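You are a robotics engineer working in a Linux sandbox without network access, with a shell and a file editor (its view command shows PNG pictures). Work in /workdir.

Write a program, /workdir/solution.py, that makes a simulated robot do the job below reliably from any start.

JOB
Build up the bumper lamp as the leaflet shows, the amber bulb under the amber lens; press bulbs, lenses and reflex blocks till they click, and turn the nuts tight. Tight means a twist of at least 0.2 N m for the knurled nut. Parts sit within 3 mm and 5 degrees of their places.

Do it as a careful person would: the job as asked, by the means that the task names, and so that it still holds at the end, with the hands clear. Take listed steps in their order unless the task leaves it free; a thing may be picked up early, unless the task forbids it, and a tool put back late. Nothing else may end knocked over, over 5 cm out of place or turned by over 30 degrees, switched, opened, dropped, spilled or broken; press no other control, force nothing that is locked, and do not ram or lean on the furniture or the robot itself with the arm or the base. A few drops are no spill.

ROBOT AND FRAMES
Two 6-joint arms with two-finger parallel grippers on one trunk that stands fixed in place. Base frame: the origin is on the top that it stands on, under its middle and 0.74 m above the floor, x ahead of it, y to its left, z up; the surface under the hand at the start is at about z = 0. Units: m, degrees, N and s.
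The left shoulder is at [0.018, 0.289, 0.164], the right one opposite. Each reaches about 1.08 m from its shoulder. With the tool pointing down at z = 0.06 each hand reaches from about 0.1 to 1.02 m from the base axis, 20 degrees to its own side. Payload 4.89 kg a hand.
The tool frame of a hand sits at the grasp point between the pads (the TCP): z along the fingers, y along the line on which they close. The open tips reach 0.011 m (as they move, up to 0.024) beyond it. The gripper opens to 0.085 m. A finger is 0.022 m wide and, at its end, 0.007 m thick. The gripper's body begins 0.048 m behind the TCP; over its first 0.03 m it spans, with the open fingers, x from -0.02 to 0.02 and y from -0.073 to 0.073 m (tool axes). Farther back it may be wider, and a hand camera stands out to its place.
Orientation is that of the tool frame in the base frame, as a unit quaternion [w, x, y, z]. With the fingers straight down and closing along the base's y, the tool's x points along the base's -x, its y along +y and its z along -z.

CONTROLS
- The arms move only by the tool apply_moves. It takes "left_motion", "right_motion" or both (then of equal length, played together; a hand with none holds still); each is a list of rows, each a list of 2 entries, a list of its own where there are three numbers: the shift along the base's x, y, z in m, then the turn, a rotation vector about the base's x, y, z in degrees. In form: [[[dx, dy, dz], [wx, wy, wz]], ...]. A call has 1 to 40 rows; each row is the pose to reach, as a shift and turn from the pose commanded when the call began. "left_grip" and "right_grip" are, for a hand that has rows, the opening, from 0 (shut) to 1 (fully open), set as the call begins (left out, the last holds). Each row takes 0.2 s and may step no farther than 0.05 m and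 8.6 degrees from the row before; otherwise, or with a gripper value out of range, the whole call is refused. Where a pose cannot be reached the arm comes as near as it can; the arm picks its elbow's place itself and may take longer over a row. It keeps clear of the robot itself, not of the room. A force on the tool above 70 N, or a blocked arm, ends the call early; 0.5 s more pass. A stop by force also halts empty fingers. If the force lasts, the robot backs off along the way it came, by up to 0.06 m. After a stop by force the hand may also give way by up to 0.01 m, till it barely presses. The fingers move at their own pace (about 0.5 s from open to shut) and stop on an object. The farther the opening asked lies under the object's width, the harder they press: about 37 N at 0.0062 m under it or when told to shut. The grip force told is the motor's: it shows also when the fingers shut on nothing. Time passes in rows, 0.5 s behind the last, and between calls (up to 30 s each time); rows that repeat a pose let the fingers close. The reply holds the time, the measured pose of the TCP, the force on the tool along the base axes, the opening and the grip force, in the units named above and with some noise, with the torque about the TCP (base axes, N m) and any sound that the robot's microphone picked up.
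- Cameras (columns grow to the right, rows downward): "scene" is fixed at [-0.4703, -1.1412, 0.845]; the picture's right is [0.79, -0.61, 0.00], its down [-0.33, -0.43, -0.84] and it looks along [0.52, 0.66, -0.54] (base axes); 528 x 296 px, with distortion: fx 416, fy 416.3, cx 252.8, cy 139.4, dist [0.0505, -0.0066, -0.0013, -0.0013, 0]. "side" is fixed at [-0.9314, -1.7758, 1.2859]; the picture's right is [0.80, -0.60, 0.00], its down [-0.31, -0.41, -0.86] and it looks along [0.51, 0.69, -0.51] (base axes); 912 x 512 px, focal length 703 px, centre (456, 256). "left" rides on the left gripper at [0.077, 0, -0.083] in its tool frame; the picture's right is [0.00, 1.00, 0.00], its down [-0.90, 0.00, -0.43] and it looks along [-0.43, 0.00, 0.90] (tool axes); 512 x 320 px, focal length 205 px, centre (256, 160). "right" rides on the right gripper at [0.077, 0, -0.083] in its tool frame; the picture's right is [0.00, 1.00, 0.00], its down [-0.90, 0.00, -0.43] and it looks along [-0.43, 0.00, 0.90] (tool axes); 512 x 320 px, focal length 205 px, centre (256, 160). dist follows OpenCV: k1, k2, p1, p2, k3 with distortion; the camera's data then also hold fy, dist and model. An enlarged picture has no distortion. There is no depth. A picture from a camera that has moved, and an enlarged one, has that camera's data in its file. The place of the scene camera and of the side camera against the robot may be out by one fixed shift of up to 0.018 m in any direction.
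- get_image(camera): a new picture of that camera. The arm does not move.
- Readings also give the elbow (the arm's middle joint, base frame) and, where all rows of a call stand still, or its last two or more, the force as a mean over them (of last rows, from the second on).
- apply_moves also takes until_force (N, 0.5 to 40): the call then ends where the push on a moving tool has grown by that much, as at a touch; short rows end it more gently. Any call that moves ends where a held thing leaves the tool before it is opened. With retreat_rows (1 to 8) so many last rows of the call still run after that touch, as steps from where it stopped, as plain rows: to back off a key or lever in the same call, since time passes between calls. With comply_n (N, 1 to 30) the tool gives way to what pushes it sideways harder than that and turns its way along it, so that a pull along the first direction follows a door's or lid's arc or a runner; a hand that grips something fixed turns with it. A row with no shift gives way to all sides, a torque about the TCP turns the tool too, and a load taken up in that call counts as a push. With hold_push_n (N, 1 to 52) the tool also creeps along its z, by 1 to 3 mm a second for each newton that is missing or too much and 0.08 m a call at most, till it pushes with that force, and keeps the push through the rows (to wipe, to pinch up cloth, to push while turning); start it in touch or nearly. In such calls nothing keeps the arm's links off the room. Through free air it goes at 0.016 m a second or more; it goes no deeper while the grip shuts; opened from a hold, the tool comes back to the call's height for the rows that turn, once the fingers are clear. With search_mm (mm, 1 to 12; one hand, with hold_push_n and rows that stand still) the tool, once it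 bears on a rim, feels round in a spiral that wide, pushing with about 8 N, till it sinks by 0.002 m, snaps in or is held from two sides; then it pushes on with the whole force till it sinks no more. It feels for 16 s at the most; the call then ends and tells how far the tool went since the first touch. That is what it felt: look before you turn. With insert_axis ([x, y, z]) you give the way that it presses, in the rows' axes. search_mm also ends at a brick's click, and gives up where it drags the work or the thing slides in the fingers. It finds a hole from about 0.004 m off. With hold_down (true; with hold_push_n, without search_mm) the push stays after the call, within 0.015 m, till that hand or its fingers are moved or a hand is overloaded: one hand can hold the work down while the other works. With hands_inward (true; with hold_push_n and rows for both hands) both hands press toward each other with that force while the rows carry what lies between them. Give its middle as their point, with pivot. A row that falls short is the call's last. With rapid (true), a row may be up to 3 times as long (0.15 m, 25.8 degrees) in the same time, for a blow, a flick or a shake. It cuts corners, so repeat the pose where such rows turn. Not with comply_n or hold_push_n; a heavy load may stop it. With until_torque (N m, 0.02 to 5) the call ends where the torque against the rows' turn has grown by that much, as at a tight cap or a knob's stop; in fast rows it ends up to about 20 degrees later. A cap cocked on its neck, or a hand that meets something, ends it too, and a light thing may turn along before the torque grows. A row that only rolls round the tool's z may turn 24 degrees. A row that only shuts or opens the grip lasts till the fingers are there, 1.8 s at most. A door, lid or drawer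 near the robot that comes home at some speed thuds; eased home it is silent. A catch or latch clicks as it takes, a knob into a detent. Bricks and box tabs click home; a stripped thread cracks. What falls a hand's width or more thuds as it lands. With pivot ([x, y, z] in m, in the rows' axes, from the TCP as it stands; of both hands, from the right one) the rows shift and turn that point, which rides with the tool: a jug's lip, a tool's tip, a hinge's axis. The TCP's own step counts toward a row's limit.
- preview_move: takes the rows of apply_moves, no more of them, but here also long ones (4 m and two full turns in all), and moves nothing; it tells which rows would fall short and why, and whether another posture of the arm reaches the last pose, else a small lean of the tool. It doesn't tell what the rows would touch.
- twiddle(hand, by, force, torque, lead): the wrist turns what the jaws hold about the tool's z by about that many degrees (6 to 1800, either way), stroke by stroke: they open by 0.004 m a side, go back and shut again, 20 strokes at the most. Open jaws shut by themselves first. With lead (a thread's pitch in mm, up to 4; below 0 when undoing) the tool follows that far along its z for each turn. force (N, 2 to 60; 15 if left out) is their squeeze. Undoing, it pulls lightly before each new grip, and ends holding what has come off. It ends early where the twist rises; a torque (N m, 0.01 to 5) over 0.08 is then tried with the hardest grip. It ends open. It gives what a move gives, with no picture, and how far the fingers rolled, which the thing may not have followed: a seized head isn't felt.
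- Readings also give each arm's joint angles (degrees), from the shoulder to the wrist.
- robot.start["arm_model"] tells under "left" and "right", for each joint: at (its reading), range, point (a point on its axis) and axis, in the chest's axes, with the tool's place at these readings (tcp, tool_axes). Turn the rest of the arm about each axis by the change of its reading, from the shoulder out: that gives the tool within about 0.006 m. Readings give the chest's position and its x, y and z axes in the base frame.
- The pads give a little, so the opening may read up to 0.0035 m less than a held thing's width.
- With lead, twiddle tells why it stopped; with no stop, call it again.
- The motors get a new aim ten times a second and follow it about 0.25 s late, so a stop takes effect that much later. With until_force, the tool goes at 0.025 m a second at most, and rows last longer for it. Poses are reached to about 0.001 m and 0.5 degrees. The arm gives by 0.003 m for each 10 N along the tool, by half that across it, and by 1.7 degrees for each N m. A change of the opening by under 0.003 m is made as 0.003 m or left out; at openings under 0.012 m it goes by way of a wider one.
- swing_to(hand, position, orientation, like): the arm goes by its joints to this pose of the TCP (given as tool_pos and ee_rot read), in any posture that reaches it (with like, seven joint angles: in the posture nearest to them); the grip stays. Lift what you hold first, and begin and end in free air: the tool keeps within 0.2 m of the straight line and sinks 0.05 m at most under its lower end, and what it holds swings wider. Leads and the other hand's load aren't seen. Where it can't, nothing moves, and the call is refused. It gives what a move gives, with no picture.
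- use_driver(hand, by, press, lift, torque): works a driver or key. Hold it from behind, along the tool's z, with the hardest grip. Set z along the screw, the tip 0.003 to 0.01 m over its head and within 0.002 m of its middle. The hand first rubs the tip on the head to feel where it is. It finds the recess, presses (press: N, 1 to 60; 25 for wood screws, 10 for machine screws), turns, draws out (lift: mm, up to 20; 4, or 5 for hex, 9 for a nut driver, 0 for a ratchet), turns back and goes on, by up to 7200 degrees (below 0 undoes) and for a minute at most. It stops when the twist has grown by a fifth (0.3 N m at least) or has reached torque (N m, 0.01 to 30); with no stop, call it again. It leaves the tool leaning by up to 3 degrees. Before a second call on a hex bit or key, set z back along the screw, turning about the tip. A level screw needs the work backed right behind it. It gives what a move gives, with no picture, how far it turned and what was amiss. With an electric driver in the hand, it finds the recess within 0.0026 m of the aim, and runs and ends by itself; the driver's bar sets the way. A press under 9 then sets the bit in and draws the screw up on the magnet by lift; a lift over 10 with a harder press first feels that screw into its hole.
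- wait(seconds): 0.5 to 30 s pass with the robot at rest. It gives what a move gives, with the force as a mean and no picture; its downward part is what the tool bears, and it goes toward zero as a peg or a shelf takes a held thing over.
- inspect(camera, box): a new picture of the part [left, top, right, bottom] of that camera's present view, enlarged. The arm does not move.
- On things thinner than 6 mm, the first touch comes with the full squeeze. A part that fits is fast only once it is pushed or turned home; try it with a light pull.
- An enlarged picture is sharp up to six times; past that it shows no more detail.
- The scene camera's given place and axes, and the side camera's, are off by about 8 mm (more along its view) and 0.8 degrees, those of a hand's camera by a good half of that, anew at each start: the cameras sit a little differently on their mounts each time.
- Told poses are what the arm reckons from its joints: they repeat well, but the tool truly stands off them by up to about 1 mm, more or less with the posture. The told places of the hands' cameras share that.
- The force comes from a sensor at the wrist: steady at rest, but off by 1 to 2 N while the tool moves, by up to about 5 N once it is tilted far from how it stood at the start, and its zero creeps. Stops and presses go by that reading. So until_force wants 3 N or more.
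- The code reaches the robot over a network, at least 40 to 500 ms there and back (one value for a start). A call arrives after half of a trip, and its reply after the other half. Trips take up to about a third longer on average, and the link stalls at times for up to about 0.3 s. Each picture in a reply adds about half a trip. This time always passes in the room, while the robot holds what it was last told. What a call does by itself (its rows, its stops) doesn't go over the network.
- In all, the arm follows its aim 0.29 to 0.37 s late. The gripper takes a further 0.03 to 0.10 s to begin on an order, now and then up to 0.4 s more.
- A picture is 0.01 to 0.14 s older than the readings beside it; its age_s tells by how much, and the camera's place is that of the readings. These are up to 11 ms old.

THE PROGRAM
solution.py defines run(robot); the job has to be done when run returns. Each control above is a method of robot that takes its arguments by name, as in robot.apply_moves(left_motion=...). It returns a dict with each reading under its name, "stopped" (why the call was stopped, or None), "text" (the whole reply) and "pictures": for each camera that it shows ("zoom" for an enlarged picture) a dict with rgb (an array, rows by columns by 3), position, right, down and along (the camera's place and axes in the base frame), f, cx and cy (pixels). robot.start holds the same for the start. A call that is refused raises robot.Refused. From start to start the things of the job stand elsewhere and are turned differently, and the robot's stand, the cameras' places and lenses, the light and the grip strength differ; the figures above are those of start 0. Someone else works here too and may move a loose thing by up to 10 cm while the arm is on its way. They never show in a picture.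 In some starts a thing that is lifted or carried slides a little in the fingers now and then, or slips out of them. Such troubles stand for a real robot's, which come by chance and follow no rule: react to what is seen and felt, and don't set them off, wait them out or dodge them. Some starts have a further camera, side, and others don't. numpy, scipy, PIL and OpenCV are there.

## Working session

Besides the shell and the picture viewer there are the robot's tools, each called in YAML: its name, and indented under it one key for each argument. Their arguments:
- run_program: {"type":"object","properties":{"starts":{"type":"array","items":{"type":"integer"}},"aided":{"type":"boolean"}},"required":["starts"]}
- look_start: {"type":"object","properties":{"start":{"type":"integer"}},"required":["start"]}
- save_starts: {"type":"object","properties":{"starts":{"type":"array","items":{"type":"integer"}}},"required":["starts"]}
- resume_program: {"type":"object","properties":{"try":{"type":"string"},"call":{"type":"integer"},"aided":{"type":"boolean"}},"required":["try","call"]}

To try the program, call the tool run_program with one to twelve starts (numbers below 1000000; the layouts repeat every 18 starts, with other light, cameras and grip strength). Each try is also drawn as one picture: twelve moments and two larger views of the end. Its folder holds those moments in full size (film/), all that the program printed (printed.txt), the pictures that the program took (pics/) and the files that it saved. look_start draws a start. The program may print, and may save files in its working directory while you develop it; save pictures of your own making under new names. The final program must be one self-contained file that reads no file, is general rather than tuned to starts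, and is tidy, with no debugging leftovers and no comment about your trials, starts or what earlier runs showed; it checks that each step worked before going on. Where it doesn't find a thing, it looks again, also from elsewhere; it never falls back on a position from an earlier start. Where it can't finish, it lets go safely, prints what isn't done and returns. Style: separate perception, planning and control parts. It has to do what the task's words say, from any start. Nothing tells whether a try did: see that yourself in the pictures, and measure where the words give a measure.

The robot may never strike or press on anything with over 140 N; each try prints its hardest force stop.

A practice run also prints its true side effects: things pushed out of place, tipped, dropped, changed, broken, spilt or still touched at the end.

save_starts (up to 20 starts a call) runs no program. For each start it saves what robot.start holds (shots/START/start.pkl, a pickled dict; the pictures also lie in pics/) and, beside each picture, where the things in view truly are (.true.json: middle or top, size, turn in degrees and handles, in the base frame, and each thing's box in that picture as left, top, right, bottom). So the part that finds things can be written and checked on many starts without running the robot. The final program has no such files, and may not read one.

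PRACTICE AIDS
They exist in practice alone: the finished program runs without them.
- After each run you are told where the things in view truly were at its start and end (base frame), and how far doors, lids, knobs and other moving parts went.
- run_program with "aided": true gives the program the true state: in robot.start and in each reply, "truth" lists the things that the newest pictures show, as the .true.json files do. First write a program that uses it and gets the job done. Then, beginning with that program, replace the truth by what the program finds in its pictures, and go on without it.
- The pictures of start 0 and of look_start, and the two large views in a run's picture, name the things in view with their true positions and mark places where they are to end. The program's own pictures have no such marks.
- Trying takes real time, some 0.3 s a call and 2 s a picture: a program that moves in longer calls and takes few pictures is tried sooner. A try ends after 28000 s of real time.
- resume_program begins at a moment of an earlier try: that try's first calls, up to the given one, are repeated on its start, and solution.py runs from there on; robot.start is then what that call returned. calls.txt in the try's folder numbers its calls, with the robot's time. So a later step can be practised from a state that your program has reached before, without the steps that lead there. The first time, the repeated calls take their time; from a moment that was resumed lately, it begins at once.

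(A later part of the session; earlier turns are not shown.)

```bash
cd /workdir; ls; wc -l src/*.py; cat src/20_picture.py; cat tmp/t31.py; cat build.py; cat exp/common.py
```

```text
build.py
exp
lib.py
pics
runs
shots
solution.py
src
src_020
src_022
src_023
src_025
src_026
start0
tmp
   162 src/00_head.py
   254 src/10_shape.py
   159 src/20_picture.py
   153 src/25_edges.py
   372 src/30_find.py
   127 src/40_kin.py
   129 src/45_space.py
    62 src/50_world.py
   261 src/55_grasp.py
   139 src/60_control.py
    89 src/65_rig.py
   258 src/70_scout.py
   255 src/80_work.py
    74 src/90_job.py
  2494 total


# ======================================================================================
# Perception: pictures
# ======================================================================================

WIDE_SIZE = np.array([512, 320])
CAMERA_MOUNT = pose(Rotation.from_euler("xyz", [-25.5, 0, 90], degrees=True).as_matrix(), [0.0768, 0, -0.0836])


def behind_solids(points, eye, solids, slack):
    """Which points are hidden from the eye by convex solids that are shrunk by slack."""
    hidden = np.zeros(len(points), bool)
    for planes in solids:
        slope = (eye - points) @ planes[:, :3].T
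        slope[np.abs(slope) < 1e-12] = 1e-12
        cross = -(points @ planes[:, :3].T + planes[:, 3] + slack) / slope
        enter = np.where(slope < 0, cross, 0).max(axis=1).clip(0)
        leave = np.where(slope > 0, cross, 1).min(axis=1).clip(None, 1)
        hidden |= enter < leave
    return hidden


@functools.cache
def finger_solids(opening):
    """The gripper as convex pieces in the tool frame, for an opening in millimetres."""
    tip, half, hand = fingertip(opening * MM) / MM, opening / 2, Shape()
    for side in (-1, 1):
        hand.solid(corners([11, 3.8, 20], [0, side * (half + 3.8), tip - 20]))
        hand.solid(np.r_[corners([19.5, 9, 7], [0, side * (half + 6), tip - 46]),
                         corners([14, 8, 8], [0, side * (half + 26), tip - 50]),
                         corners([19.5, 30, 8], [0, side * 36, -85])])
    return hand.solid(corners([20, 40, 30], [0, 0, -78])).solids


class View:
    """What a hand's camera can see from one posture of the robot."""

    def __init__(self, camera, focal, tool, opening, rods):
        self.pose, self.f, self.tool, self.opening, self.rods = camera, focal, tool, opening, rods
        self.size, self.centre = WIDE_SIZE, WIDE_SIZE / 2 - 0.5

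    @property
    def eye(self):
        return self.pose[:3, 3]

    def project(self, points):
        local = (points - self.eye) @ self.pose[:3, :3]
        return local[..., :2] / np.maximum(local[..., 2:], 1e-3) * self.f + self.centre

    def rays(self, pixels):
        flat = (np.asarray(pixels, float) - self.centre) / self.f
        return np.concatenate([flat, np.ones_like(flat[..., :1])], axis=-1) @ self.pose[:3, :3].T

    def on_level(self, pixels, height):
        rays = self.rays(pixels)
        return self.eye + rays * (height - self.eye[2]) / rays[..., 2:]

    def scale(self, point):
        """Pixels for each metre at that point."""
        return self.f / ((point - self.eye) @ self.pose[:3, 2])

    def shows(self, points, others=()):
        """Which points are in the picture and hidden neither by the robot nor by other things."""
        pixels = self.project(points)
        seen = np.all((pixels >= 2) & (pixels <= self.size - 3), axis=1)
        seen &= (points - self.eye) @ self.pose[:3, 2] > 0.01
        into = inverse(self.tool)
        fingers = finger_solids(round(self.opening / MM))
        seen[seen] = ~behind_solids(carry(into, points[seen]), carry(into, self.eye), fingers, -0.0012)
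        for thing in others:
            outline = self.project(thing.corners(0.002))
            near = seen & np.all((pixels >= outline.min(axis=0)) & (pixels <= outline.max(axis=0)), axis=1)
            if near.any():
                into = inverse(thing.pose)
                seen[near] = ~behind_solids(carry(into, points[near]), carry(into, self.eye),
                                            thing.kind.shape.solids, -0.0001)
        if seen.any():
            seen[seen] = self._past_rods(points[seen] - self.eye)
        return seen

    def _past_rods(self, sights):
        starts, ends, radii = self.rods
        counts = (np.linalg.norm(ends - starts, axis=1) / radii * 1.5).astype(int) + 2
        beads = np.concatenate([np.linspace(*rod) for rod in zip(starts, ends, counts)]) - self.eye
        ahead = beads @ self.pose[:3, 2] > 0
        beads, radii = beads[ahead], np.repeat(radii, counts)[ahead]
        length, along = np.sum(sights * sights, axis=1)[:, None], sights @ beads.T
        t = np.clip(along / length, 0, 1)
        return np.all(np.sum(beads * beads, axis=1) - 2 * t * along + t * t * length > radii ** 2, axis=1)


class Picture(View):
    """A picture from a hand's camera. The camera's told place is corrected by the fix."""

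    def __init__(self, data, fix, hand, tool, opening, rods):
        axes = Rotation.from_matrix(np.c_[data["right"], data["down"], data["along"]]).as_matrix()
        self.told = pose(axes, data["position"])
        super().__init__(self.told @ fix, data["f"], tool, opening, rods)
        self.hand, self.rgb = hand, np.asarray(data["rgb"])
        self.size, self.centre = np.array(self.rgb.shape[1::-1]), np.array([data["cx"], data["cy"]]) - 0.5
        self.smooth = cv2.GaussianBlur(self.rgb.astype(np.float32), (0, 0), 0.8)

    def pixels(self, stride=1):
        return np.stack(np.meshgrid(*(np.arange(stride // 2, n, stride) for n in self.size)), axis=-1)

    def covered(self, things, margin=0.0):
        """The pixels that the things' boxes cover."""
        mask = np.zeros(self.rgb.shape[:2], np.uint8)
        for thing in things:
            for at, half in thing.boxes():
                points = carry(at, corners(half + margin))
                if np.any((points - self.eye) @ self.pose[:3, 2] > 0.01):
                    hull = cv2.convexHull(self.project(points).clip(-2e4, 2e4).round().astype(np.int32))
                    cv2.fillConvexPoly(mask, hull, 1)
        return mask > 0

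    def open_pixels(self, within=None, level=0.0):
        """The pixels that look past the robot at a level (None: at the hand's distance), and into a box if given."""
        grid = self.pixels(4)
        points = (self.eye + 0.13 * self.rays(grid) if level is None else self.on_level(grid, level)).reshape(-1, 3)
        seen = self.shows(points) & (box_distance(points, within) < 0 if within else True)
        seen = cv2.erode(seen.reshape(grid.shape[:2]).astype(np.uint8), np.ones((3, 3), np.uint8))
        return cv2.resize(seen, tuple(self.size.tolist()), interpolation=cv2.INTER_NEAREST) > 0

    def changes(self, before):
        """The pixels that differ from an earlier picture from the same place."""
        old = look_up(before.smooth, before.project(self.on_level(self.pixels(), 0.01)), cv2.BORDER_REPLICATE)
        old *= np.median((self.smooth + 1) / (old + 1), axis=(0, 1))
        near = np.ones((3, 3), np.uint8)
        beyond = np.maximum(self.smooth - cv2.dilate(old, near), cv2.erode(old, near) - self.smooth)
        return np.max(beyond / (old + 30), axis=2) > 0.11

    def colours(self, bench):
        """Masks by colour, judged against the shade of the pixels that mostly show the bench."""
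        u, v = np.moveaxis(self.pixels() / 256 - [1, 0.6], -1, 0).astype(np.float32)
        terms, light = np.stack([np.ones_like(u), u, v, u * u, u * v, v * v], axis=-1), np.log(self.smooth + 2)
        picked = bench[::4, ::4] if bench[::4, ::4].sum() > 100 else np.ones_like(bench[::4, ::4])
        some_terms, some_light = terms[::4, ::4][picked], light[::4, ::4][picked]
        miss = some_light - np.percentile(some_light, 55, axis=0)
        for width in (0.2, 0.12, 0.08):
            plain = np.abs(miss).max(axis=1) <= max(width, np.percentile(np.abs(miss).max(axis=1), 10))
            rows = some_terms[plain]
            shade = np.linalg.solve(rows.T @ rows + np.diag([0, 3, 3, 10, 10, 10]), rows.T @ some_light[plain])
            miss = some_light - some_terms @ shade
        hue, strength, value = cv2.split(cv2.cvtColor(np.exp(light - terms @ shade).astype(np.float32),
                                                      cv2.COLOR_RGB2HSV))
        plain, strong = strength < 0.25, (strength > 0.55) & (value > 0.25)
        return {"red": strong & ((hue < 10) | (hue > 345)),
                "amber": strong & (hue > 14) & (hue < 33) & (value > 0.7),
                "brass": strong & (hue > 35) & (hue < 52),
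                "brown": ~plain & (strength < 0.6) & (hue > 25) & (hue < 36),
                "blue": strong & (hue > 195) & (hue < 235),
                "white": plain & (value > 1.2),
                "pale": plain & (value > 0.6),
                "grey": plain & ((value < 0.7) | (value > 1.25)),
                "dark": plain & (value < 0.7),
                "black": (strength < 0.4) & (value < 0.42),
                "odd": (strength > 0.35) | (value < 0.62) | (value > 1.22)}
from ev import *
import collections
g=collections.defaultdict(list)
for run,call,name,d,mask,pts in pickle.load(open('col.pkl','rb')):
    p=pic(d); col=p.colours(mask); px=p.project(pts)
    sh={c:look_up(col[c].astype(np.float32),px).mean() for c in ('red','amber','brass','white','odd')}
    bench=np.median(p.smooth[mask],axis=0); rel=np.median(look_up(p.smooth,px),axis=0)
    h=cv2.cvtColor((rel/bench)[None,None].astype(np.float32),cv2.COLOR_RGB2HSV)[0,0]
    own=K[name].colour
    g[name].append((sh[own],max((v,c) for c,v in sh.items() if c not in(own,'odd')),run,call,bench.round(),rel.round(),h))
for k,v in g.items():
    v.sort(key=lambda x:x[0]); H=np.array([x[-1] for x in v]); H[:,0]=(H[:,0]+180)%360-180
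    print(k,len(v),'hsv min',H.min(0),'max',H.max(0),'worst other',max(x[1] for x in v),'bench max',max(x[4].max() for x in v))
    for x in v[:4]: print('    %.2f'%x[0],*x[2:])
import sys,glob
# usage: build.py [extra files...]   (extra files are appended; they may redefine run)
src=sorted(glob.glob('/workdir/src/*.py'))
txt=''.join(open(f).read() for f in src)
open('/workdir/lib.py','w').write(txt)
if len(sys.argv)>1 and sys.argv[1]=='lib': sys.exit()
for f in sys.argv[1:]: txt+='\n\n'+open(f).read()
open('/workdir/solution.py','w').write(txt)
compile(txt,'solution.py','exec')
import pickle, time, os
KEPT=[]
T0=time.time()
def dump(obj,name):
    pickle.dump(obj,open(name,'wb'))
def pd(p):
    d=dict(p.__dict__)
    return {k:d[k] for k in('rgb','told','pose','f','centre','hand','tool','opening','rods','size')}
def keep(name,pictures,**extra):
    for p in pictures: KEPT.append(dict(pd(p),name=name,call=CALLS[0],truth=TRUTH[0],**extra))
LOG=open('log.txt','w'); REPLIES=open('replies.txt','w')
CALLS=[0]; TRUTH=[None]
def _fmt(x):
    if isinstance(x,np.ndarray):
        if x.shape==(4,4): x=to_step(x)
        if x.shape==(6,): return '['+' '.join('%.1f'%v for v in x*[1e3,1e3,1e3,1,1,1])+']'
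        return '['+' '.join('%.4g'%v for v in x.ravel())+']'
    if isinstance(x,(tuple,list)): return '('+' '.join(_fmt(v) for v in x)+')'
    if isinstance(x,(float,np.floating)): return '%.4g'%x
    return str(x)
def note(*a):
    LOG.write('%4.0f #%d '%(time.time()-T0,CALLS[0])+' '.join(_fmt(x) for x in a)+'\n'); LOG.flush()
class Spy:
    def __init__(self,robot,start=None):
        self._r=robot; self.start=start or robot.start; self.Refused=robot.Refused; self.last=None
    def __getattr__(self,name):
        f=getattr(self._r,name)
        def g(**k):
            CALLS[0]+=1
            REPLIES.write('#%d %s %s\n'%(CALLS[0],name,{a:(len(b) if a.endswith('motion') else b) for a,b in k.items()}))
            r=f(**k)
            if r.get('truth'): TRUTH[0]=r['truth']
            if name not in('inspect','get_image'): REPLIES.write('   '+r['text'].replace('\n',' | ')+'\n')
            REPLIES.flush(); return r
        return g
KINDS={k.name:k for k in list(KIT)+[BEZEL,HOUSING,LEAFLET]+list(PROPS)}
def save_state(rig,tag=None):
    st=rig.robot.start
    dump(dict(call=CALLS[0],things=[dict(t.__dict__,kind=t.kind.name) for t in rig.world.things],
      arms=[{k:getattr(a,k) for k in('camera_fix','housing','aim','grip')} for a in rig.arms],
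      colours=rig.world.bay_colours,readings={k:v for k,v in rig.readings.items() if k not in('pictures','truth')},
      start={'arm_model':st['arm_model'],'chest position':st['chest position'],'pictures':{h:{'f':st['pictures'][h]['f']} for h in HANDS}}),'state_%d.pkl'%CALLS[0])
    note('STATE',tag)
def load_state(robot,path):
    s=pickle.load(open(path,'rb')); CALLS[0]=s['call']
    start={**s['readings'],**{k:v for k,v in robot.start.items() if k!='pictures'},**s['start']}
    world=World(); world.unexplored=[]; world.bay_colours=s.get('colours',['white','red','amber'])
    world.things=[Thing(**dict(t,kind=KINDS[t['kind']])) for t in s['things']]; world.housing=world.things[0]
    rig=Rig(Spy(robot,start),world)
    for a,d in zip(rig.arms,s['arms']): a.__dict__.update(d)
    return rig
_run,_fill,_begin=run,Job.fill,Job.begin
def _fill2(self,seat):
    note('=====',seat.kind.name,seat.x); _fill(self,seat); save_state(self.rig)
def _begin2(self):
    _begin(self); save_state(self.rig)
Job.fill,Job.begin=_fill2,_begin2
def carry_on(rig):
    job=Job(rig); w=rig.world
    for seat in seats_in_order(w.bay_colours)[sum(t.fitted for t in w.things):]: job.fill(seat)
    job.finish()
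def run(robot):
    try: _run(Spy(robot)); note('END')
    finally: dump(KEPT,'kept.pkl')
def true_near(at):
    tr=TRUTH[0]
    if not tr: return None
    ts=tr['things'] if isinstance(tr,dict) else tr
    t=min(ts,key=lambda t:np.linalg.norm(np.array(t['centre'])-at))
    return t['name'],(at-t['centre'])*1000,t.get('yaw'),t.get('tilt')
_add=World.add
def _add2(self,thing):
    note('ADD',thing.kind.name,thing.pose,thing.pose[2,:3],true_near(thing.at)); _add(self,thing)
World.add=_add2
```

```bash
cd /workdir; cat src/00_head.py src/10_shape.py src/25_edges.py
```

```text
"""Builds up the rear bumper lamp: reflectors, bulbs, lenses, reflex blocks, bezel and nuts.

The file has five parts: geometry, part models, perception, planning and control; the job
itself comes last. Lengths are in metres, angles in degrees, poses are 4 x 4 matrices.
"""
import copy
import dataclasses
import functools
import itertools
from dataclasses import dataclass, field

import cv2
import numpy as np
from scipy import ndimage
from scipy.optimize import least_squares
from scipy.spatial import ConvexHull
from scipy.spatial.transform import Rotation

MM = 0.001
HANDS = ("left", "right")
X, Y, Z = np.eye(3)


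class Trouble(Exception):
    """A step did not work out; the text says what was seen or felt."""


class NoWay(Trouble):
    """A move was given up before it began."""


class Stuck(Trouble):
    """A part would not go into its seat from the grasp in which it is held."""


class Lost(Trouble):
    """A part has to be looked for."""

    def __init__(self, thing, text):
        super().__init__(f"the {thing.kind.name} {text}")
        self.thing = thing


# ======================================================================================
# Geometry
# ======================================================================================

def pose(rot=None, at=(0, 0, 0)):
    out = np.eye(4)
    if rot is not None:
        out[:3, :3] = rot
    out[:3, 3] = at
    return out


def shift(*vector):
    return pose(at=np.ravel(vector))


def turn(axis, degrees):
    return pose(Rotation.from_rotvec(np.asarray(axis, float) * degrees, degrees=True).as_matrix())


def raised(p, height):
    return shift(0, 0, height) @ p


def inverse(p):
    return pose(p[:3, :3].T, -p[:3, :3].T @ p[:3, 3])


def carry(p, points):
    """Points given in the frame p, expressed in its parent frame."""
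    return np.asarray(points) @ p[:3, :3].T + p[:3, 3]


def unit(v):
    return v / np.maximum(np.linalg.norm(v, axis=-1, keepdims=True), 1e-12)


def rotvec(rot):
    return Rotation.from_matrix(rot).as_rotvec(degrees=True)


def from_step(step):
    """The pose of a step: three shifts, then a rotation vector."""
    return pose(Rotation.from_rotvec(step[3:], degrees=True).as_matrix(), step[:3])


def to_step(p):
    return np.r_[p[:3, 3], rotvec(p[:3, :3])]


def nudge(p, step):
    """The pose p shifted along, and turned on the spot about, its parent's axes."""
    return pose(from_step(step)[:3, :3] @ p[:3, :3], p[:3, 3] + step[:3])


def step_between(a, b):
    """The step by which nudge takes a to b."""
    return np.r_[b[:3, 3] - a[:3, 3], rotvec(b[:3, :3] @ a[:3, :3].T)]


def gap_between(a, b):
    """How far apart two poses are: (metres, degrees)."""
    step = step_between(a, b)
    return np.linalg.norm(step[:3]), np.linalg.norm(step[3:])


def line_of_poses(a, b, stride, swing):
    """Evenly spaced poses from a (left out) to b."""
    far, angle = gap_between(a, b)
    count = max(1, int(np.ceil(max(far / stride, angle / swing))))
    step = step_between(a, b)
    return [nudge(a, step * k / count) for k in range(1, count + 1)]


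def angle_between(u, v):
    return np.degrees(np.arccos(np.clip(unit(u) @ unit(v), -1, 1)))


def corners(half, centre=(0, 0, 0)):
    return np.array(list(itertools.product((-1, 1), repeat=3))) * np.asarray(half) + centre


def ring(radius, z, count=32):
    a = np.arange(count) * 2 * np.pi / count
    return np.c_[radius * np.cos(a), radius * np.sin(a), np.full(count, z)]


def rectangle(half_x, half_y, z, centre=(0, 0)):
    return np.array([[centre[0] + i * half_x, centre[1] + j * half_y, z]
                     for i, j in ((1, 1), (-1, 1), (-1, -1), (1, -1))], float)


def rounded(half_x, half_y, radius, z):
    arc = ring(radius, z, 16) @ turn(Z, 11.25)[:3, :3].T
    radius *= np.cos(np.radians(11.25))
    return arc + np.sign(arc) * [half_x - radius, half_y - radius, 0]


def level_grid(reach, stride):
    """Level shifts within a circle, nearest first."""
    steps = np.arange(-round(reach / stride), round(reach / stride) + 1) * stride
    grid = np.array([[x, y, 0] for x in steps for y in steps if np.hypot(x, y) <= reach + stride / 2])
    return grid[np.argsort(np.linalg.norm(grid, axis=1), kind="stable")]


def ball_grid(reach, stride):
    """Shifts within a ball, nearest first."""
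    level = level_grid(reach, stride)
    grid = np.concatenate([level + z * Z for z in np.unique(level[:, 0])])
    far = np.linalg.norm(grid, axis=1)
    return grid[np.argsort(far, kind="stable")][:np.sum(far <= reach + stride / 4)]


DOWN = pose(np.diag([-1.0, 1.0, -1.0]))


def tool_at(at, yaw=0.0, lean=0.0):
    """A tool pose: fingers down, the wrist leaning away from the camera's side by lean."""
    return shift(at) @ turn(Z, yaw) @ turn(Y, lean) @ DOWN


# ======================================================================================
# Models of the things (sizes in this part are in millimetres)
# ======================================================================================

ANY, LIGHT, DARK = np.zeros(3), np.full(3, 1 / 3), np.full(3, -1 / 3)
REDDISH, YELLOWISH, BLUISH = np.array([1, -0.5, -0.5]), np.array([0.3, 0.7, -1]), np.array([-1, 0.2, 0.8])
WARM, BRASSY = np.array([0.9, 0.2, -0.3]), np.array([0, 1.5, -1.5])


class Shape:
    """The edges by which a thing is seen. An edge's tone tells how its inner side differs in colour."""

    def __init__(self, middle=0.0):
        self.origin = middle * Z
        self.edges = np.zeros((0, 6, 3))  # start, end, the two faces' normals, inward, tone
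        self.creases = np.zeros(0, bool)
        self.solids = []

    def _add(self, start, end, first, second, inward, tone, creases):
        columns = (start - self.origin) * MM, (end - self.origin) * MM, first, second, inward, tone
        self.edges = np.r_[self.edges, np.stack(np.broadcast_arrays(*columns), axis=1)]
        self.creases = np.r_[self.creases, np.full(len(start), creases)]
        return self

    def solid(self, points):
        """A convex piece that hides what lies behind it."""
        self.solids.append(np.unique(ConvexHull((points - self.origin) * MM).equations.round(7), axis=0))
        return self

    def outline(self, points, tone):
        """The outline of a convex piece, from whichever side it is seen."""
        hull = ConvexHull(points)
        face, corner = np.nonzero(hull.neighbors > np.arange(len(hull.simplices))[:, None])
        first, second = hull.equations[face, :3], hull.equations[hull.neighbors[face, corner], :3]
        bent = np.sum(first * second, axis=1) < 0.99999
        start, end = (points[hull.simplices[face, (corner + k) % 3]][bent] for k in (1, 2))
        return self._add(start, end, first[bent], second[bent], -unit(first + second)[bent], tone, False)

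    def body(self, points, tone):
        return self.outline(points, tone).solid(points)

    def window(self, points, facing, tone):
        """The rim of an opening that one looks through."""
        following = np.roll(points, -1, axis=0)
        walls = unit(np.cross(Z, following - points))
        return self._add(points, following, facing, walls, -unit(facing + walls), tone, False)

    def lines(self, start, end, facing):
        return self._add(start, end, facing, facing, unit(np.cross(facing, end - start)), ANY, True)

    def loop(self, points, facing, tone=ANY):
        """A flat closed line that shows from the side it is facing."""
        following = np.roll(points, -1, axis=0)
        inward = unit(np.cross(facing, following - points))
        inward *= np.sign(np.sum(inward * (points.mean(axis=0) - points)))
        return self._add(points, following, facing, facing, inward, tone, True)

    def in_any_light(self):
        """The same shape for when its pale parts may be shaded, and so darker than what is behind them."""
        shape = copy.deepcopy(self)
        shape.edges[shape.edges[:, 5].sum(axis=1) > 0.5, 5] = ANY
        return shape


def block_of(half_x, half_y, low, high, centre=(0, 0)):
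    return np.r_[rectangle(half_x, half_y, low, centre), rectangle(half_x, half_y, high, centre)]


def box_of(points):
    low, high = points.min(axis=0) * MM, points.max(axis=0) * MM
    return shift((low + high) / 2), (high - low) / 2


@dataclass(eq=False)
class Kind:
    """A sort of thing: how it looks, the boxes that it fills and the ways in which it can lie."""
    name: str
    colour: str
    shape: Shape
    boxes: list
    rests: list = field(default_factory=lambda: [np.eye(4)])
    yaws: range = range(0, 180, 10)
    pattern: float = 0.0  # the pitch of the pattern by which its top is told from its bottom

    @property
    def half(self):
        return np.max([np.abs(carry(at, corners(half))).max(axis=0) for at, half in self.boxes], axis=0)


@dataclass(eq=False)
class Thing:
    kind: Kind
    pose: np.ndarray
    fitted: bool = False
    top_known: bool = False

    @property
    def at(self):
        return self.pose[:3, 3]

    @property
    def in_doubt(self):
        """Whether it is still open which end is the top."""
        return bool(self.kind.pattern) and not self.top_known

    def boxes(self):
        return [(self.pose @ at, half) for at, half in self.kind.boxes]

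    def corners(self, margin=0.0):
        return np.concatenate([carry(at, corners(half + margin)) for at, half in self.boxes()])

    def skin(self):
        """Points all along the thing's edges."""
        start, end = self.kind.shape.edges[:, 0], self.kind.shape.edges[:, 1]
        return carry(self.pose, np.linspace(start, end, 6, endpoint=False).reshape(-1, 3))


def boxy_part(name, colour, shape, size, pattern=0.0):
    """A part whose origin is its middle and that can lie on any face; the first rest is upright."""
    half = np.array(size) * MM / 2
    rests = [shift(half[2] * Z), shift(half[1] * Z) @ turn(X, 90), shift(half[0] * Z) @ turn(Y, 90)]
    return Kind(name, colour, shape, [(np.eye(4), half)], rests, pattern=pattern * MM)


def reflector():
    shape = Shape(10.25).outline(np.r_[block_of(25.8, 17.5, 0, 19.1), rectangle(24.7, 16.4, 20.5)], ANY)
    rings = [rectangle(25.8, 17.5, 0), rectangle(25.8, 17.5, 19.1), rectangle(24.7, 16.4, 20.5),
             rectangle(23.35, 14.9, 20.5), rectangle(11.5, 7.05, 7.4), rectangle(11.5, 7.05, 0)]
    for k in range(4):
        shape.solid(np.concatenate([points[[k - 1, k]] for points in rings]))
    shape.loop(rings[3], Z).lines(rings[3], rings[4], Z).loop(rings[4], Z).loop(rings[5], -Z, DARK)
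    kind = boxy_part("reflector", "grey", shape, (51.6, 35, 20.5))
    kind.rests.append(kind.rests[0] @ turn(X, 180))
    return kind


def bulb_shape(tone=None):
    """The black wedge base and the glass; without a tone, the glass only hides what is behind it."""
    profile = ((5.5, 14), (8.9, 18), (9.95, 22), (9.95, 35), (8.1, 39.1), (5.3, 41.1), (1, 42))
    glass = np.concatenate([ring(radius, z, 20) for radius, z in profile])
    shape = Shape(21).body(np.r_[rectangle(6.8, 1.8, 0), block_of(8, 3, 1.2, 13.9)], DARK).solid(glass)
    return shape if tone is None else shape.outline(glass, tone)


def bulb(name, colour, tone):
    rests = [shift(0.01 * Z) @ turn(Y, 90) @ turn(Z, roll) for roll in (0, -45, 45, 90)]
    boxes = [box_of(block_of(10, 10, -7, 21)), box_of(block_of(8, 3, -21, -7))]
    return Kind(name, colour, bulb_shape(tone), boxes, rests, range(0, 360, 12))


def lens(colour, tone):
    points = np.r_[rounded(27.9, 19.3, 2.1, 0.9), rounded(29.7, 21.1, 3.9, 3.5), rounded(29.7, 21.1, 3.9, 50.5),
                   rounded(28, 19.4, 2.4, 52.6), rectangle(24.5, 17, 53.7)]
    return boxy_part(colour + " lens", colour, Shape(26.75).body(points, tone), (60, 43.2, 53.5), 3.9)


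def reflex_block():
    points = np.r_[block_of(10.95, 21.45, 0.3, 23.9), rectangle(8.85, 19.35, 26)]
    return boxy_part("reflex block", "red", Shape(13).body(points, REDDISH), (22, 43.2, 26), 3.0)


def nut():
    points = np.r_[ring(12.1, 0), ring(12.9, 0.8), ring(12.9, 14.2), ring(12.1, 15)]
    return Kind("nut", "brass", Shape(7.5).body(points, BRASSY), [box_of(block_of(13, 13, -7.5, 7.5))],
                [shift(0.0075 * Z)], range(1))


def bezel():
    shape = Shape(5.75).outline(np.r_[rounded(167.8, 28.9, 6, 0.2), rounded(167.8, 28.9, 6, 11.3)], DARK)
    pieces = []
    for side, z in ((-1, 0.2), (1, 11.3)):
        shape.window(rectangle(121.8, 22.55, z), side * Z, DARK)
        shape.loop(ring(4, 11.3, 12) + 150 * side * X, Z, DARK)
        pieces += [block_of(165, 3.15, 0.2, 11.3, (0, 25.75 * side)), block_of(23, 27, 0.2, 11.3, (144.8 * side, 0))]
    for piece in pieces:
        shape.solid(piece)
    boxes = [box_of(piece - shape.origin) for piece in pieces]
    return Kind("bezel", "black", shape, boxes, [shift(0.015 * Z)], range(0, 180, 3))


def mirroring(bezel_shape):
    """The bezel for when its window's long walls mirror the bench, so that their top edges show instead."""
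    shape, window = copy.deepcopy(bezel_shape), rectangle(121.8, 22.55, 11.3)
    other = np.any(np.abs(shape.edges[:, 3, 1:2]) < 0.999, axis=1) | (np.abs(shape.edges[:, 0, 1]) > 0.025)
    shape.edges, shape.creases = shape.edges[other], shape.creases[other]
    return shape.lines(window[::2], window[1::2], Z)


BAYS, END_BAYS, STUDS = (-64, 0, 64), (-109, 109), (-150, 150)
FLOOR, RIM, SOCKET_TOP, STUD_TOP, STRIP_PLACE = 24, 30.2, 37.5, 55, (37.5, 11.1)


def housing():
    shape = Shape().body(block_of(168, 28.9, 11.1, RIM), DARK).loop(rectangle(121.7, 23.05, RIM), Z)
    shape.loop(rectangle(189.7, 50.45, 11.1, (0, 6.5)), Z).solid(block_of(189.7, 50.45, 0, 11, (0, 6.5)))
    pieces = [block_of(190, 51, 0, 11, (0, 6.5)), block_of(168, 29, 0, RIM), block_of(187, 19, 0, 25)]
    for x in BAYS:
        shape.loop(rectangle(11.1, 6.7, SOCKET_TOP, (x, 0)), Z, LIGHT)
        shape.loop(rectangle(8.3, 3.3, SOCKET_TOP - 0.2, (x, 0)), Z, DARK)
        shape.loop(rectangle(26.1, 4.6, STRIP_PLACE[1], (x, STRIP_PLACE[0])), Z, X)
        pieces.append(block_of(11.5, 7, FLOOR, SOCKET_TOP + 0.5, (x, 0)))
    for x in STUDS:
        shape.body(np.r_[ring(2.9, RIM, 12), ring(2.9, STUD_TOP, 12)] + x * X, LIGHT)
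        pieces.append(block_of(3, 3, RIM, STUD_TOP, (x, 0)))
    return Kind("housing", "dark", shape, [box_of(piece) for piece in pieces], yaws=range(0, 360, 3))


def leaflet():
    face = np.array([[210, -96.5, 0], [210, 57, 265], [-210, 57, 265], [-210, -96.5, 0]])
    slope = np.degrees(np.arctan2(153.5, 265))
    shape = Shape().loop(face, turn(X, -slope)[:3, :3] @ -Y, WARM).solid(np.r_[face, rectangle(210, 96.5, 0)])
    slab = shift(face.mean(axis=0) * MM) @ turn(X, -slope) @ shift(0.03 * Y), np.array([213, 33, 153]) * MM
    return Kind("leaflet", "white", shape, [slab, box_of(block_of(213, 25, 0, 268, (0, 75)))])


def prop(name, colour, tone, pieces):
    shape = Shape()
    for piece in pieces:
        shape.body(piece, tone)
    return Kind(name, colour, shape, [box_of(piece) for piece in pieces], yaws=range(0, 180, 5))


REFLECTOR, BLOCK, NUT, BEZEL, HOUSING, LEAFLET = reflector(), reflex_block(), nut(), bezel(), housing(), leaflet()
BULBS = CLEAR_BULB, AMBER_BULB = bulb("clear bulb", "white", LIGHT), bulb("amber bulb", "amber", WARM)
WEDGE, MIRRORING_BEZEL = bulb_shape(), mirroring(BEZEL.shape)
LENSES = {"white": lens("white", LIGHT), "red": lens("red", REDDISH), "amber": lens("amber", YELLOWISH)}
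KIT = {REFLECTOR: 3, CLEAR_BULB: 2, AMBER_BULB: 1, **dict.fromkeys(LENSES.values(), 1), BLOCK: 2, BEZEL: 1, NUT: 2}
PROPS = (prop("parts box", "brown", YELLOWISH, [block_of(110, 60, 0, 100)]),
         prop("bulb stand", "blue", BLUISH, [block_of(74.5, 24, 0, 4)]
              + [block_of(12.5, 8, 4, 16, (x, 0)) for x in (-50, 0, 50)]),
         prop("bezel rest", "brown", YELLOWISH, [block_of(101, 9, 0, 2)]
              + [block_of(6.5, 37.5, 0, 12, (x, 0)) for x in (-101, 101)]))


@dataclass
class Fitting:
    """How a part goes in. Heights are those of its middle: at home, and from there up."""
    height: float
    hover: float
    entry: float
    push: float
    slack: float  # so far short of where the hand takes it, the part is in its seat all the same
    clicks: bool = False
    let_go: tuple = (0,)


FITTINGS = {REFLECTOR: Fitting(34.3, 30, 17, 8, 3),
            **dict.fromkeys(BULBS, Fitting(49, 28, 13, 10, 1.6, True, (1.5, 3, 4.5))),
            **dict.fromkeys(LENSES.values(), Fitting(50.75, 64, 10, 10, 4.2, True)),
            BLOCK: Fitting(37, 64, 10, 10, 4.2, True),
            BEZEL: Fitting(36, 58, 28, 10, 3),
            NUT: Fitting(49.3, 30, 18, 5, 3, False, (7,))}


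# ======================================================================================
# Perception: fitting a model's edges to pictures
# ======================================================================================

SWELL = 0.1 * MM  # by about so much do glare and shade make a thing look larger or smaller


def edge_points(shape, at, picture, count):
    """Evenly spread points on the edges that face the camera: (points, image normals pointing in, tones)."""
    start, end, first, second, inward, tone = shape.edges.transpose(1, 0, 2)
    eye = carry(inverse(at), picture.eye)
    fronts = [np.sum((eye - start) * normal, axis=1) > 0 for normal in (first, second)]
    shown = np.nonzero((fronts[0] != fronts[1]) | (shape.creases & fronts[0]))[0]
    run = picture.project(carry(at, end[shown])) - picture.project(carry(at, start[shown]))
    if len(shown) == 0:
        return np.zeros((0, 3)), np.zeros((0, 2)), np.zeros((0, 3))
    lengths = np.linalg.norm(run, axis=1)
    total = np.cumsum(lengths)
    marks = (np.arange(count) + 0.5) / count * total[-1]
    index = np.searchsorted(total, marks)
    edge, t = shown[index], 1 - (total[index] - marks) / lengths[index]
    local = start[edge] + t[:, None] * (end - start)[edge]
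    points = carry(at, local)
    normals = unit(run[index]) @ [[0, 1], [-1, 0]]
    inside = picture.project(carry(at, local + 1e-4 * inward[edge])) - picture.project(points)
    normals *= np.where(np.sum(inside * normals, axis=1) < 0, -1, 1)[:, None]
    keep = ~behind_solids(local, eye, shape.solids, 0.00015)
    return points[keep], normals[keep], tone[edge][keep]


def hue_apart(slopes, colours, brightness):
    """Colour slopes (..., 3) in which mere shading, even of a coloured face, comes out grey."""
    shading = slopes.mean(axis=-1, keepdims=True)
    return shading + (slopes * colours.mean(axis=-1, keepdims=True) - colours * shading) / (1.5 * brightness + 20)


def contrast(slopes, tones):
    """How strongly colour slopes (..., 3) speak for edges of those tones."""
    return np.where(np.any(tones != 0, axis=-1), np.sum(slopes * tones, axis=-1),
                    0.7 * np.sqrt(np.mean(slopes ** 2, axis=-1)))


def look_up(image, pixels, border=cv2.BORDER_CONSTANT):
    flat = pixels.reshape(len(pixels), -1, 2).astype(np.float32)
    found = cv2.remap(image, flat, None, cv2.INTER_LINEAR, borderMode=border)
    return found.reshape(pixels.shape[:-1] + image.shape[2:])


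def edge_offsets(picture, pixels, normals, tones, reach):
    """How far along each normal the picture's edge lies (pixels), and how clear it is (0 to 1)."""
    steps = np.arange(-int(reach) - 3, int(reach) + 4)
    across = normals @ [[0, 1], [-1, 0]]
    grid = (pixels[:, None, None] + steps[:, None, None] * normals[:, None, None]
            + np.array([-2, 0, 2])[:, None] * across[:, None, None])
    profile = look_up(picture.smooth, grid, cv2.BORDER_REPLICATE).mean(axis=2)
    slopes = hue_apart((profile[:, 2:] - profile[:, :-2]) / 2, profile[:, 1:-1], profile.mean(axis=(1, 2), keepdims=True))
    strength = contrast(slopes, tones[:, None])
    before, middle, after = strength[:, :-2], strength[:, 1:-1], strength[:, 2:]
    peaks = np.where((middle >= before) & (middle > after), np.clip(middle, 0, None), 0)
    best = np.argmax(peaks ** 0.7 * np.exp(-(steps[2:-2] / (reach + 1)) ** 2), axis=1)
    rows = np.arange(len(pixels))
    b, m, a = before[rows, best], middle[rows, best], after[rows, best]
    fine = np.clip(0.5 * (a - b) / np.maximum(2 * m - a - b, 1e-6), -0.5, 0.5)
    peak = peaks[rows, best]
    return steps[2:-2][best] + fine, peak ** 2 / (peak ** 2 + 2.0 ** 2)


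@dataclass
class Fit:
    """A fitted pose, the share of its edges in view that the pictures bear out, the share in view, and its spread."""
    pose: np.ndarray
    score: float = 0.0
    seen: float = 0.0
    spread: np.ndarray = field(default_factory=lambda: np.eye(6))

    @property
    def merit(self):
        return self.score * np.sqrt(self.seen)


def fit_edges(shape, start, pictures, freedom, reach=3 * MM, others=(), frame=np.eye(3), looseness=0.4 * MM):
    """Moves a model from its start until its edges lie on the pictures' edges.

    freedom tells how far the pose may be off: three shifts and three turns along the frame's axes.
    Where there are several pictures, each may be off on its own by about the looseness.
    """
    axes = np.kron(np.eye(2), frame)
    size, count = 7 + 2 * len(pictures), 240
    prior = np.eye(size) / (looseness if len(pictures) > 1 else 1e-6) ** 2
    prior[:6, :6], prior[-1, -1] = axes @ np.diag(1 / np.square(freedom)) @ axes.T, 1 / SWELL ** 2
    at, slips, shrink, fit = start, np.zeros((len(pictures), 2)), 0.0, Fit(start)
    for span in np.r_[np.geomspace(reach, 0.5 * MM, 7), 0.4 * MM, 0.4 * MM]:
        rows, misses, weights, scales, in_view = [], [], [], [], 0.0
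        for k, picture in enumerate(pictures):
            points, normals, tones = edge_points(shape, at, picture, count)
            seen = picture.shows(points, others)
            if not seen.any():
                continue
            points, normals, tones, in_view = points[seen], normals[seen], tones[seen], in_view + seen.mean()
            scale, pixels = picture.scale(points)[:, None], picture.project(points)
            typical = float(np.median(scale))
            offsets, clear = edge_offsets(picture, pixels + (slips[k] + shrink * normals) * typical, normals, tones,
                                          max(2.0, span * typical))
            lean = -np.sum(normals * (pixels - picture.centre), axis=1) / picture.f
            pull = np.c_[normals, lean] @ picture.pose[:3, :3].T * scale
            row = np.zeros((len(points), size))
            row[:, :6] = np.c_[pull, np.radians(np.cross(points - at[:3, 3], pull))]
            row[:, 6 + 2 * k:8 + 2 * k], row[:, -1] = normals * typical, typical
            rows.append(row), misses.append(offsets), weights.append(clear)
            scales.append(np.full(len(points), typical))
        if sum(map(len, rows)) < 12:
            return Fit(start)
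        rows, misses, weights, scales = map(np.concatenate, (rows, misses, weights, scales))
        moved, change = np.r_[step_between(start, at), slips.ravel(), shrink], np.zeros(size)
        for narrowing in (1, 0.6, 0.4, 0.4):
            width = np.maximum(0.7, narrowing * span * scales)
            trust = weights / (1 + ((misses - rows @ change) / width) ** 2) ** 2 / (4 * width ** 2)
            normal = rows.T @ (rows * trust[:, None]) + prior
            change = np.linalg.solve(normal, rows.T @ (trust * misses) - prior @ moved)
        at, slips, shrink = nudge(at, change[:6]), slips + change[6:-1].reshape(-1, 2), shrink + change[-1]
        close = np.abs(misses - rows @ change) < np.maximum(1.0, 0.3 * MM * scales)
        fit = Fit(at, float(np.mean(weights * close)), in_view / len(pictures), np.linalg.inv(normal)[:6, :6])
    return fit


def scan_edges(shape, poses, shifts, pictures, masks, keep=1, count=90):
    """Tries every pose at every shift and returns those with the best colour slopes under their edges.

    The shifts begin with the nearest ones. They are either the same for all poses or given for each.
    """
    shifts = np.broadcast_to(shifts, (len(poses),) + shifts.shape[-2:])
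    stride = np.median(np.linalg.norm(shifts[:, 1] - shifts[:, 0], axis=1))
    scores, counts = np.zeros((2,) + shifts.shape[:2])
    for picture, mask in zip(pictures, masks):
        scale = picture.f / np.linalg.norm(poses[0][:3, 3] - picture.eye)
        blur = max(0.8, 0.6 * stride * scale)
        image = cv2.GaussianBlur(picture.smooth, (0, 0), blur)
        slopes = [hue_apart(slope, image, image.mean(axis=2, keepdims=True)) for slope in np.gradient(image, axis=(1, 0))]
        slopes, mask = np.concatenate(slopes, axis=2) * blur, mask.astype(np.float32)
        for k, at in enumerate(poses):
            points, normals, tones = edge_points(shape, at, picture, count)
            if len(points) == 0:
                continue
            pixels = picture.project(points[:, None] + shifts[k])
            found, weights = look_up(slopes, pixels), look_up(mask, pixels)
            across = found[..., :3] * normals[:, None, :1] + found[..., 3:] * normals[:, None, 1:]
            strength = contrast(across, tones[:, None])
            scores[k] += np.sum(weights * strength / (np.abs(strength) + 6), axis=0)
            counts[k] += weights.sum(axis=0)
    scores /= counts + 0.3 * count * np.sqrt(len(pictures))
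    return [shift(shifts[k, np.argmax(scores[k])]) @ poses[k] for k in np.argsort(-scores.max(axis=1))[:keep]]
```

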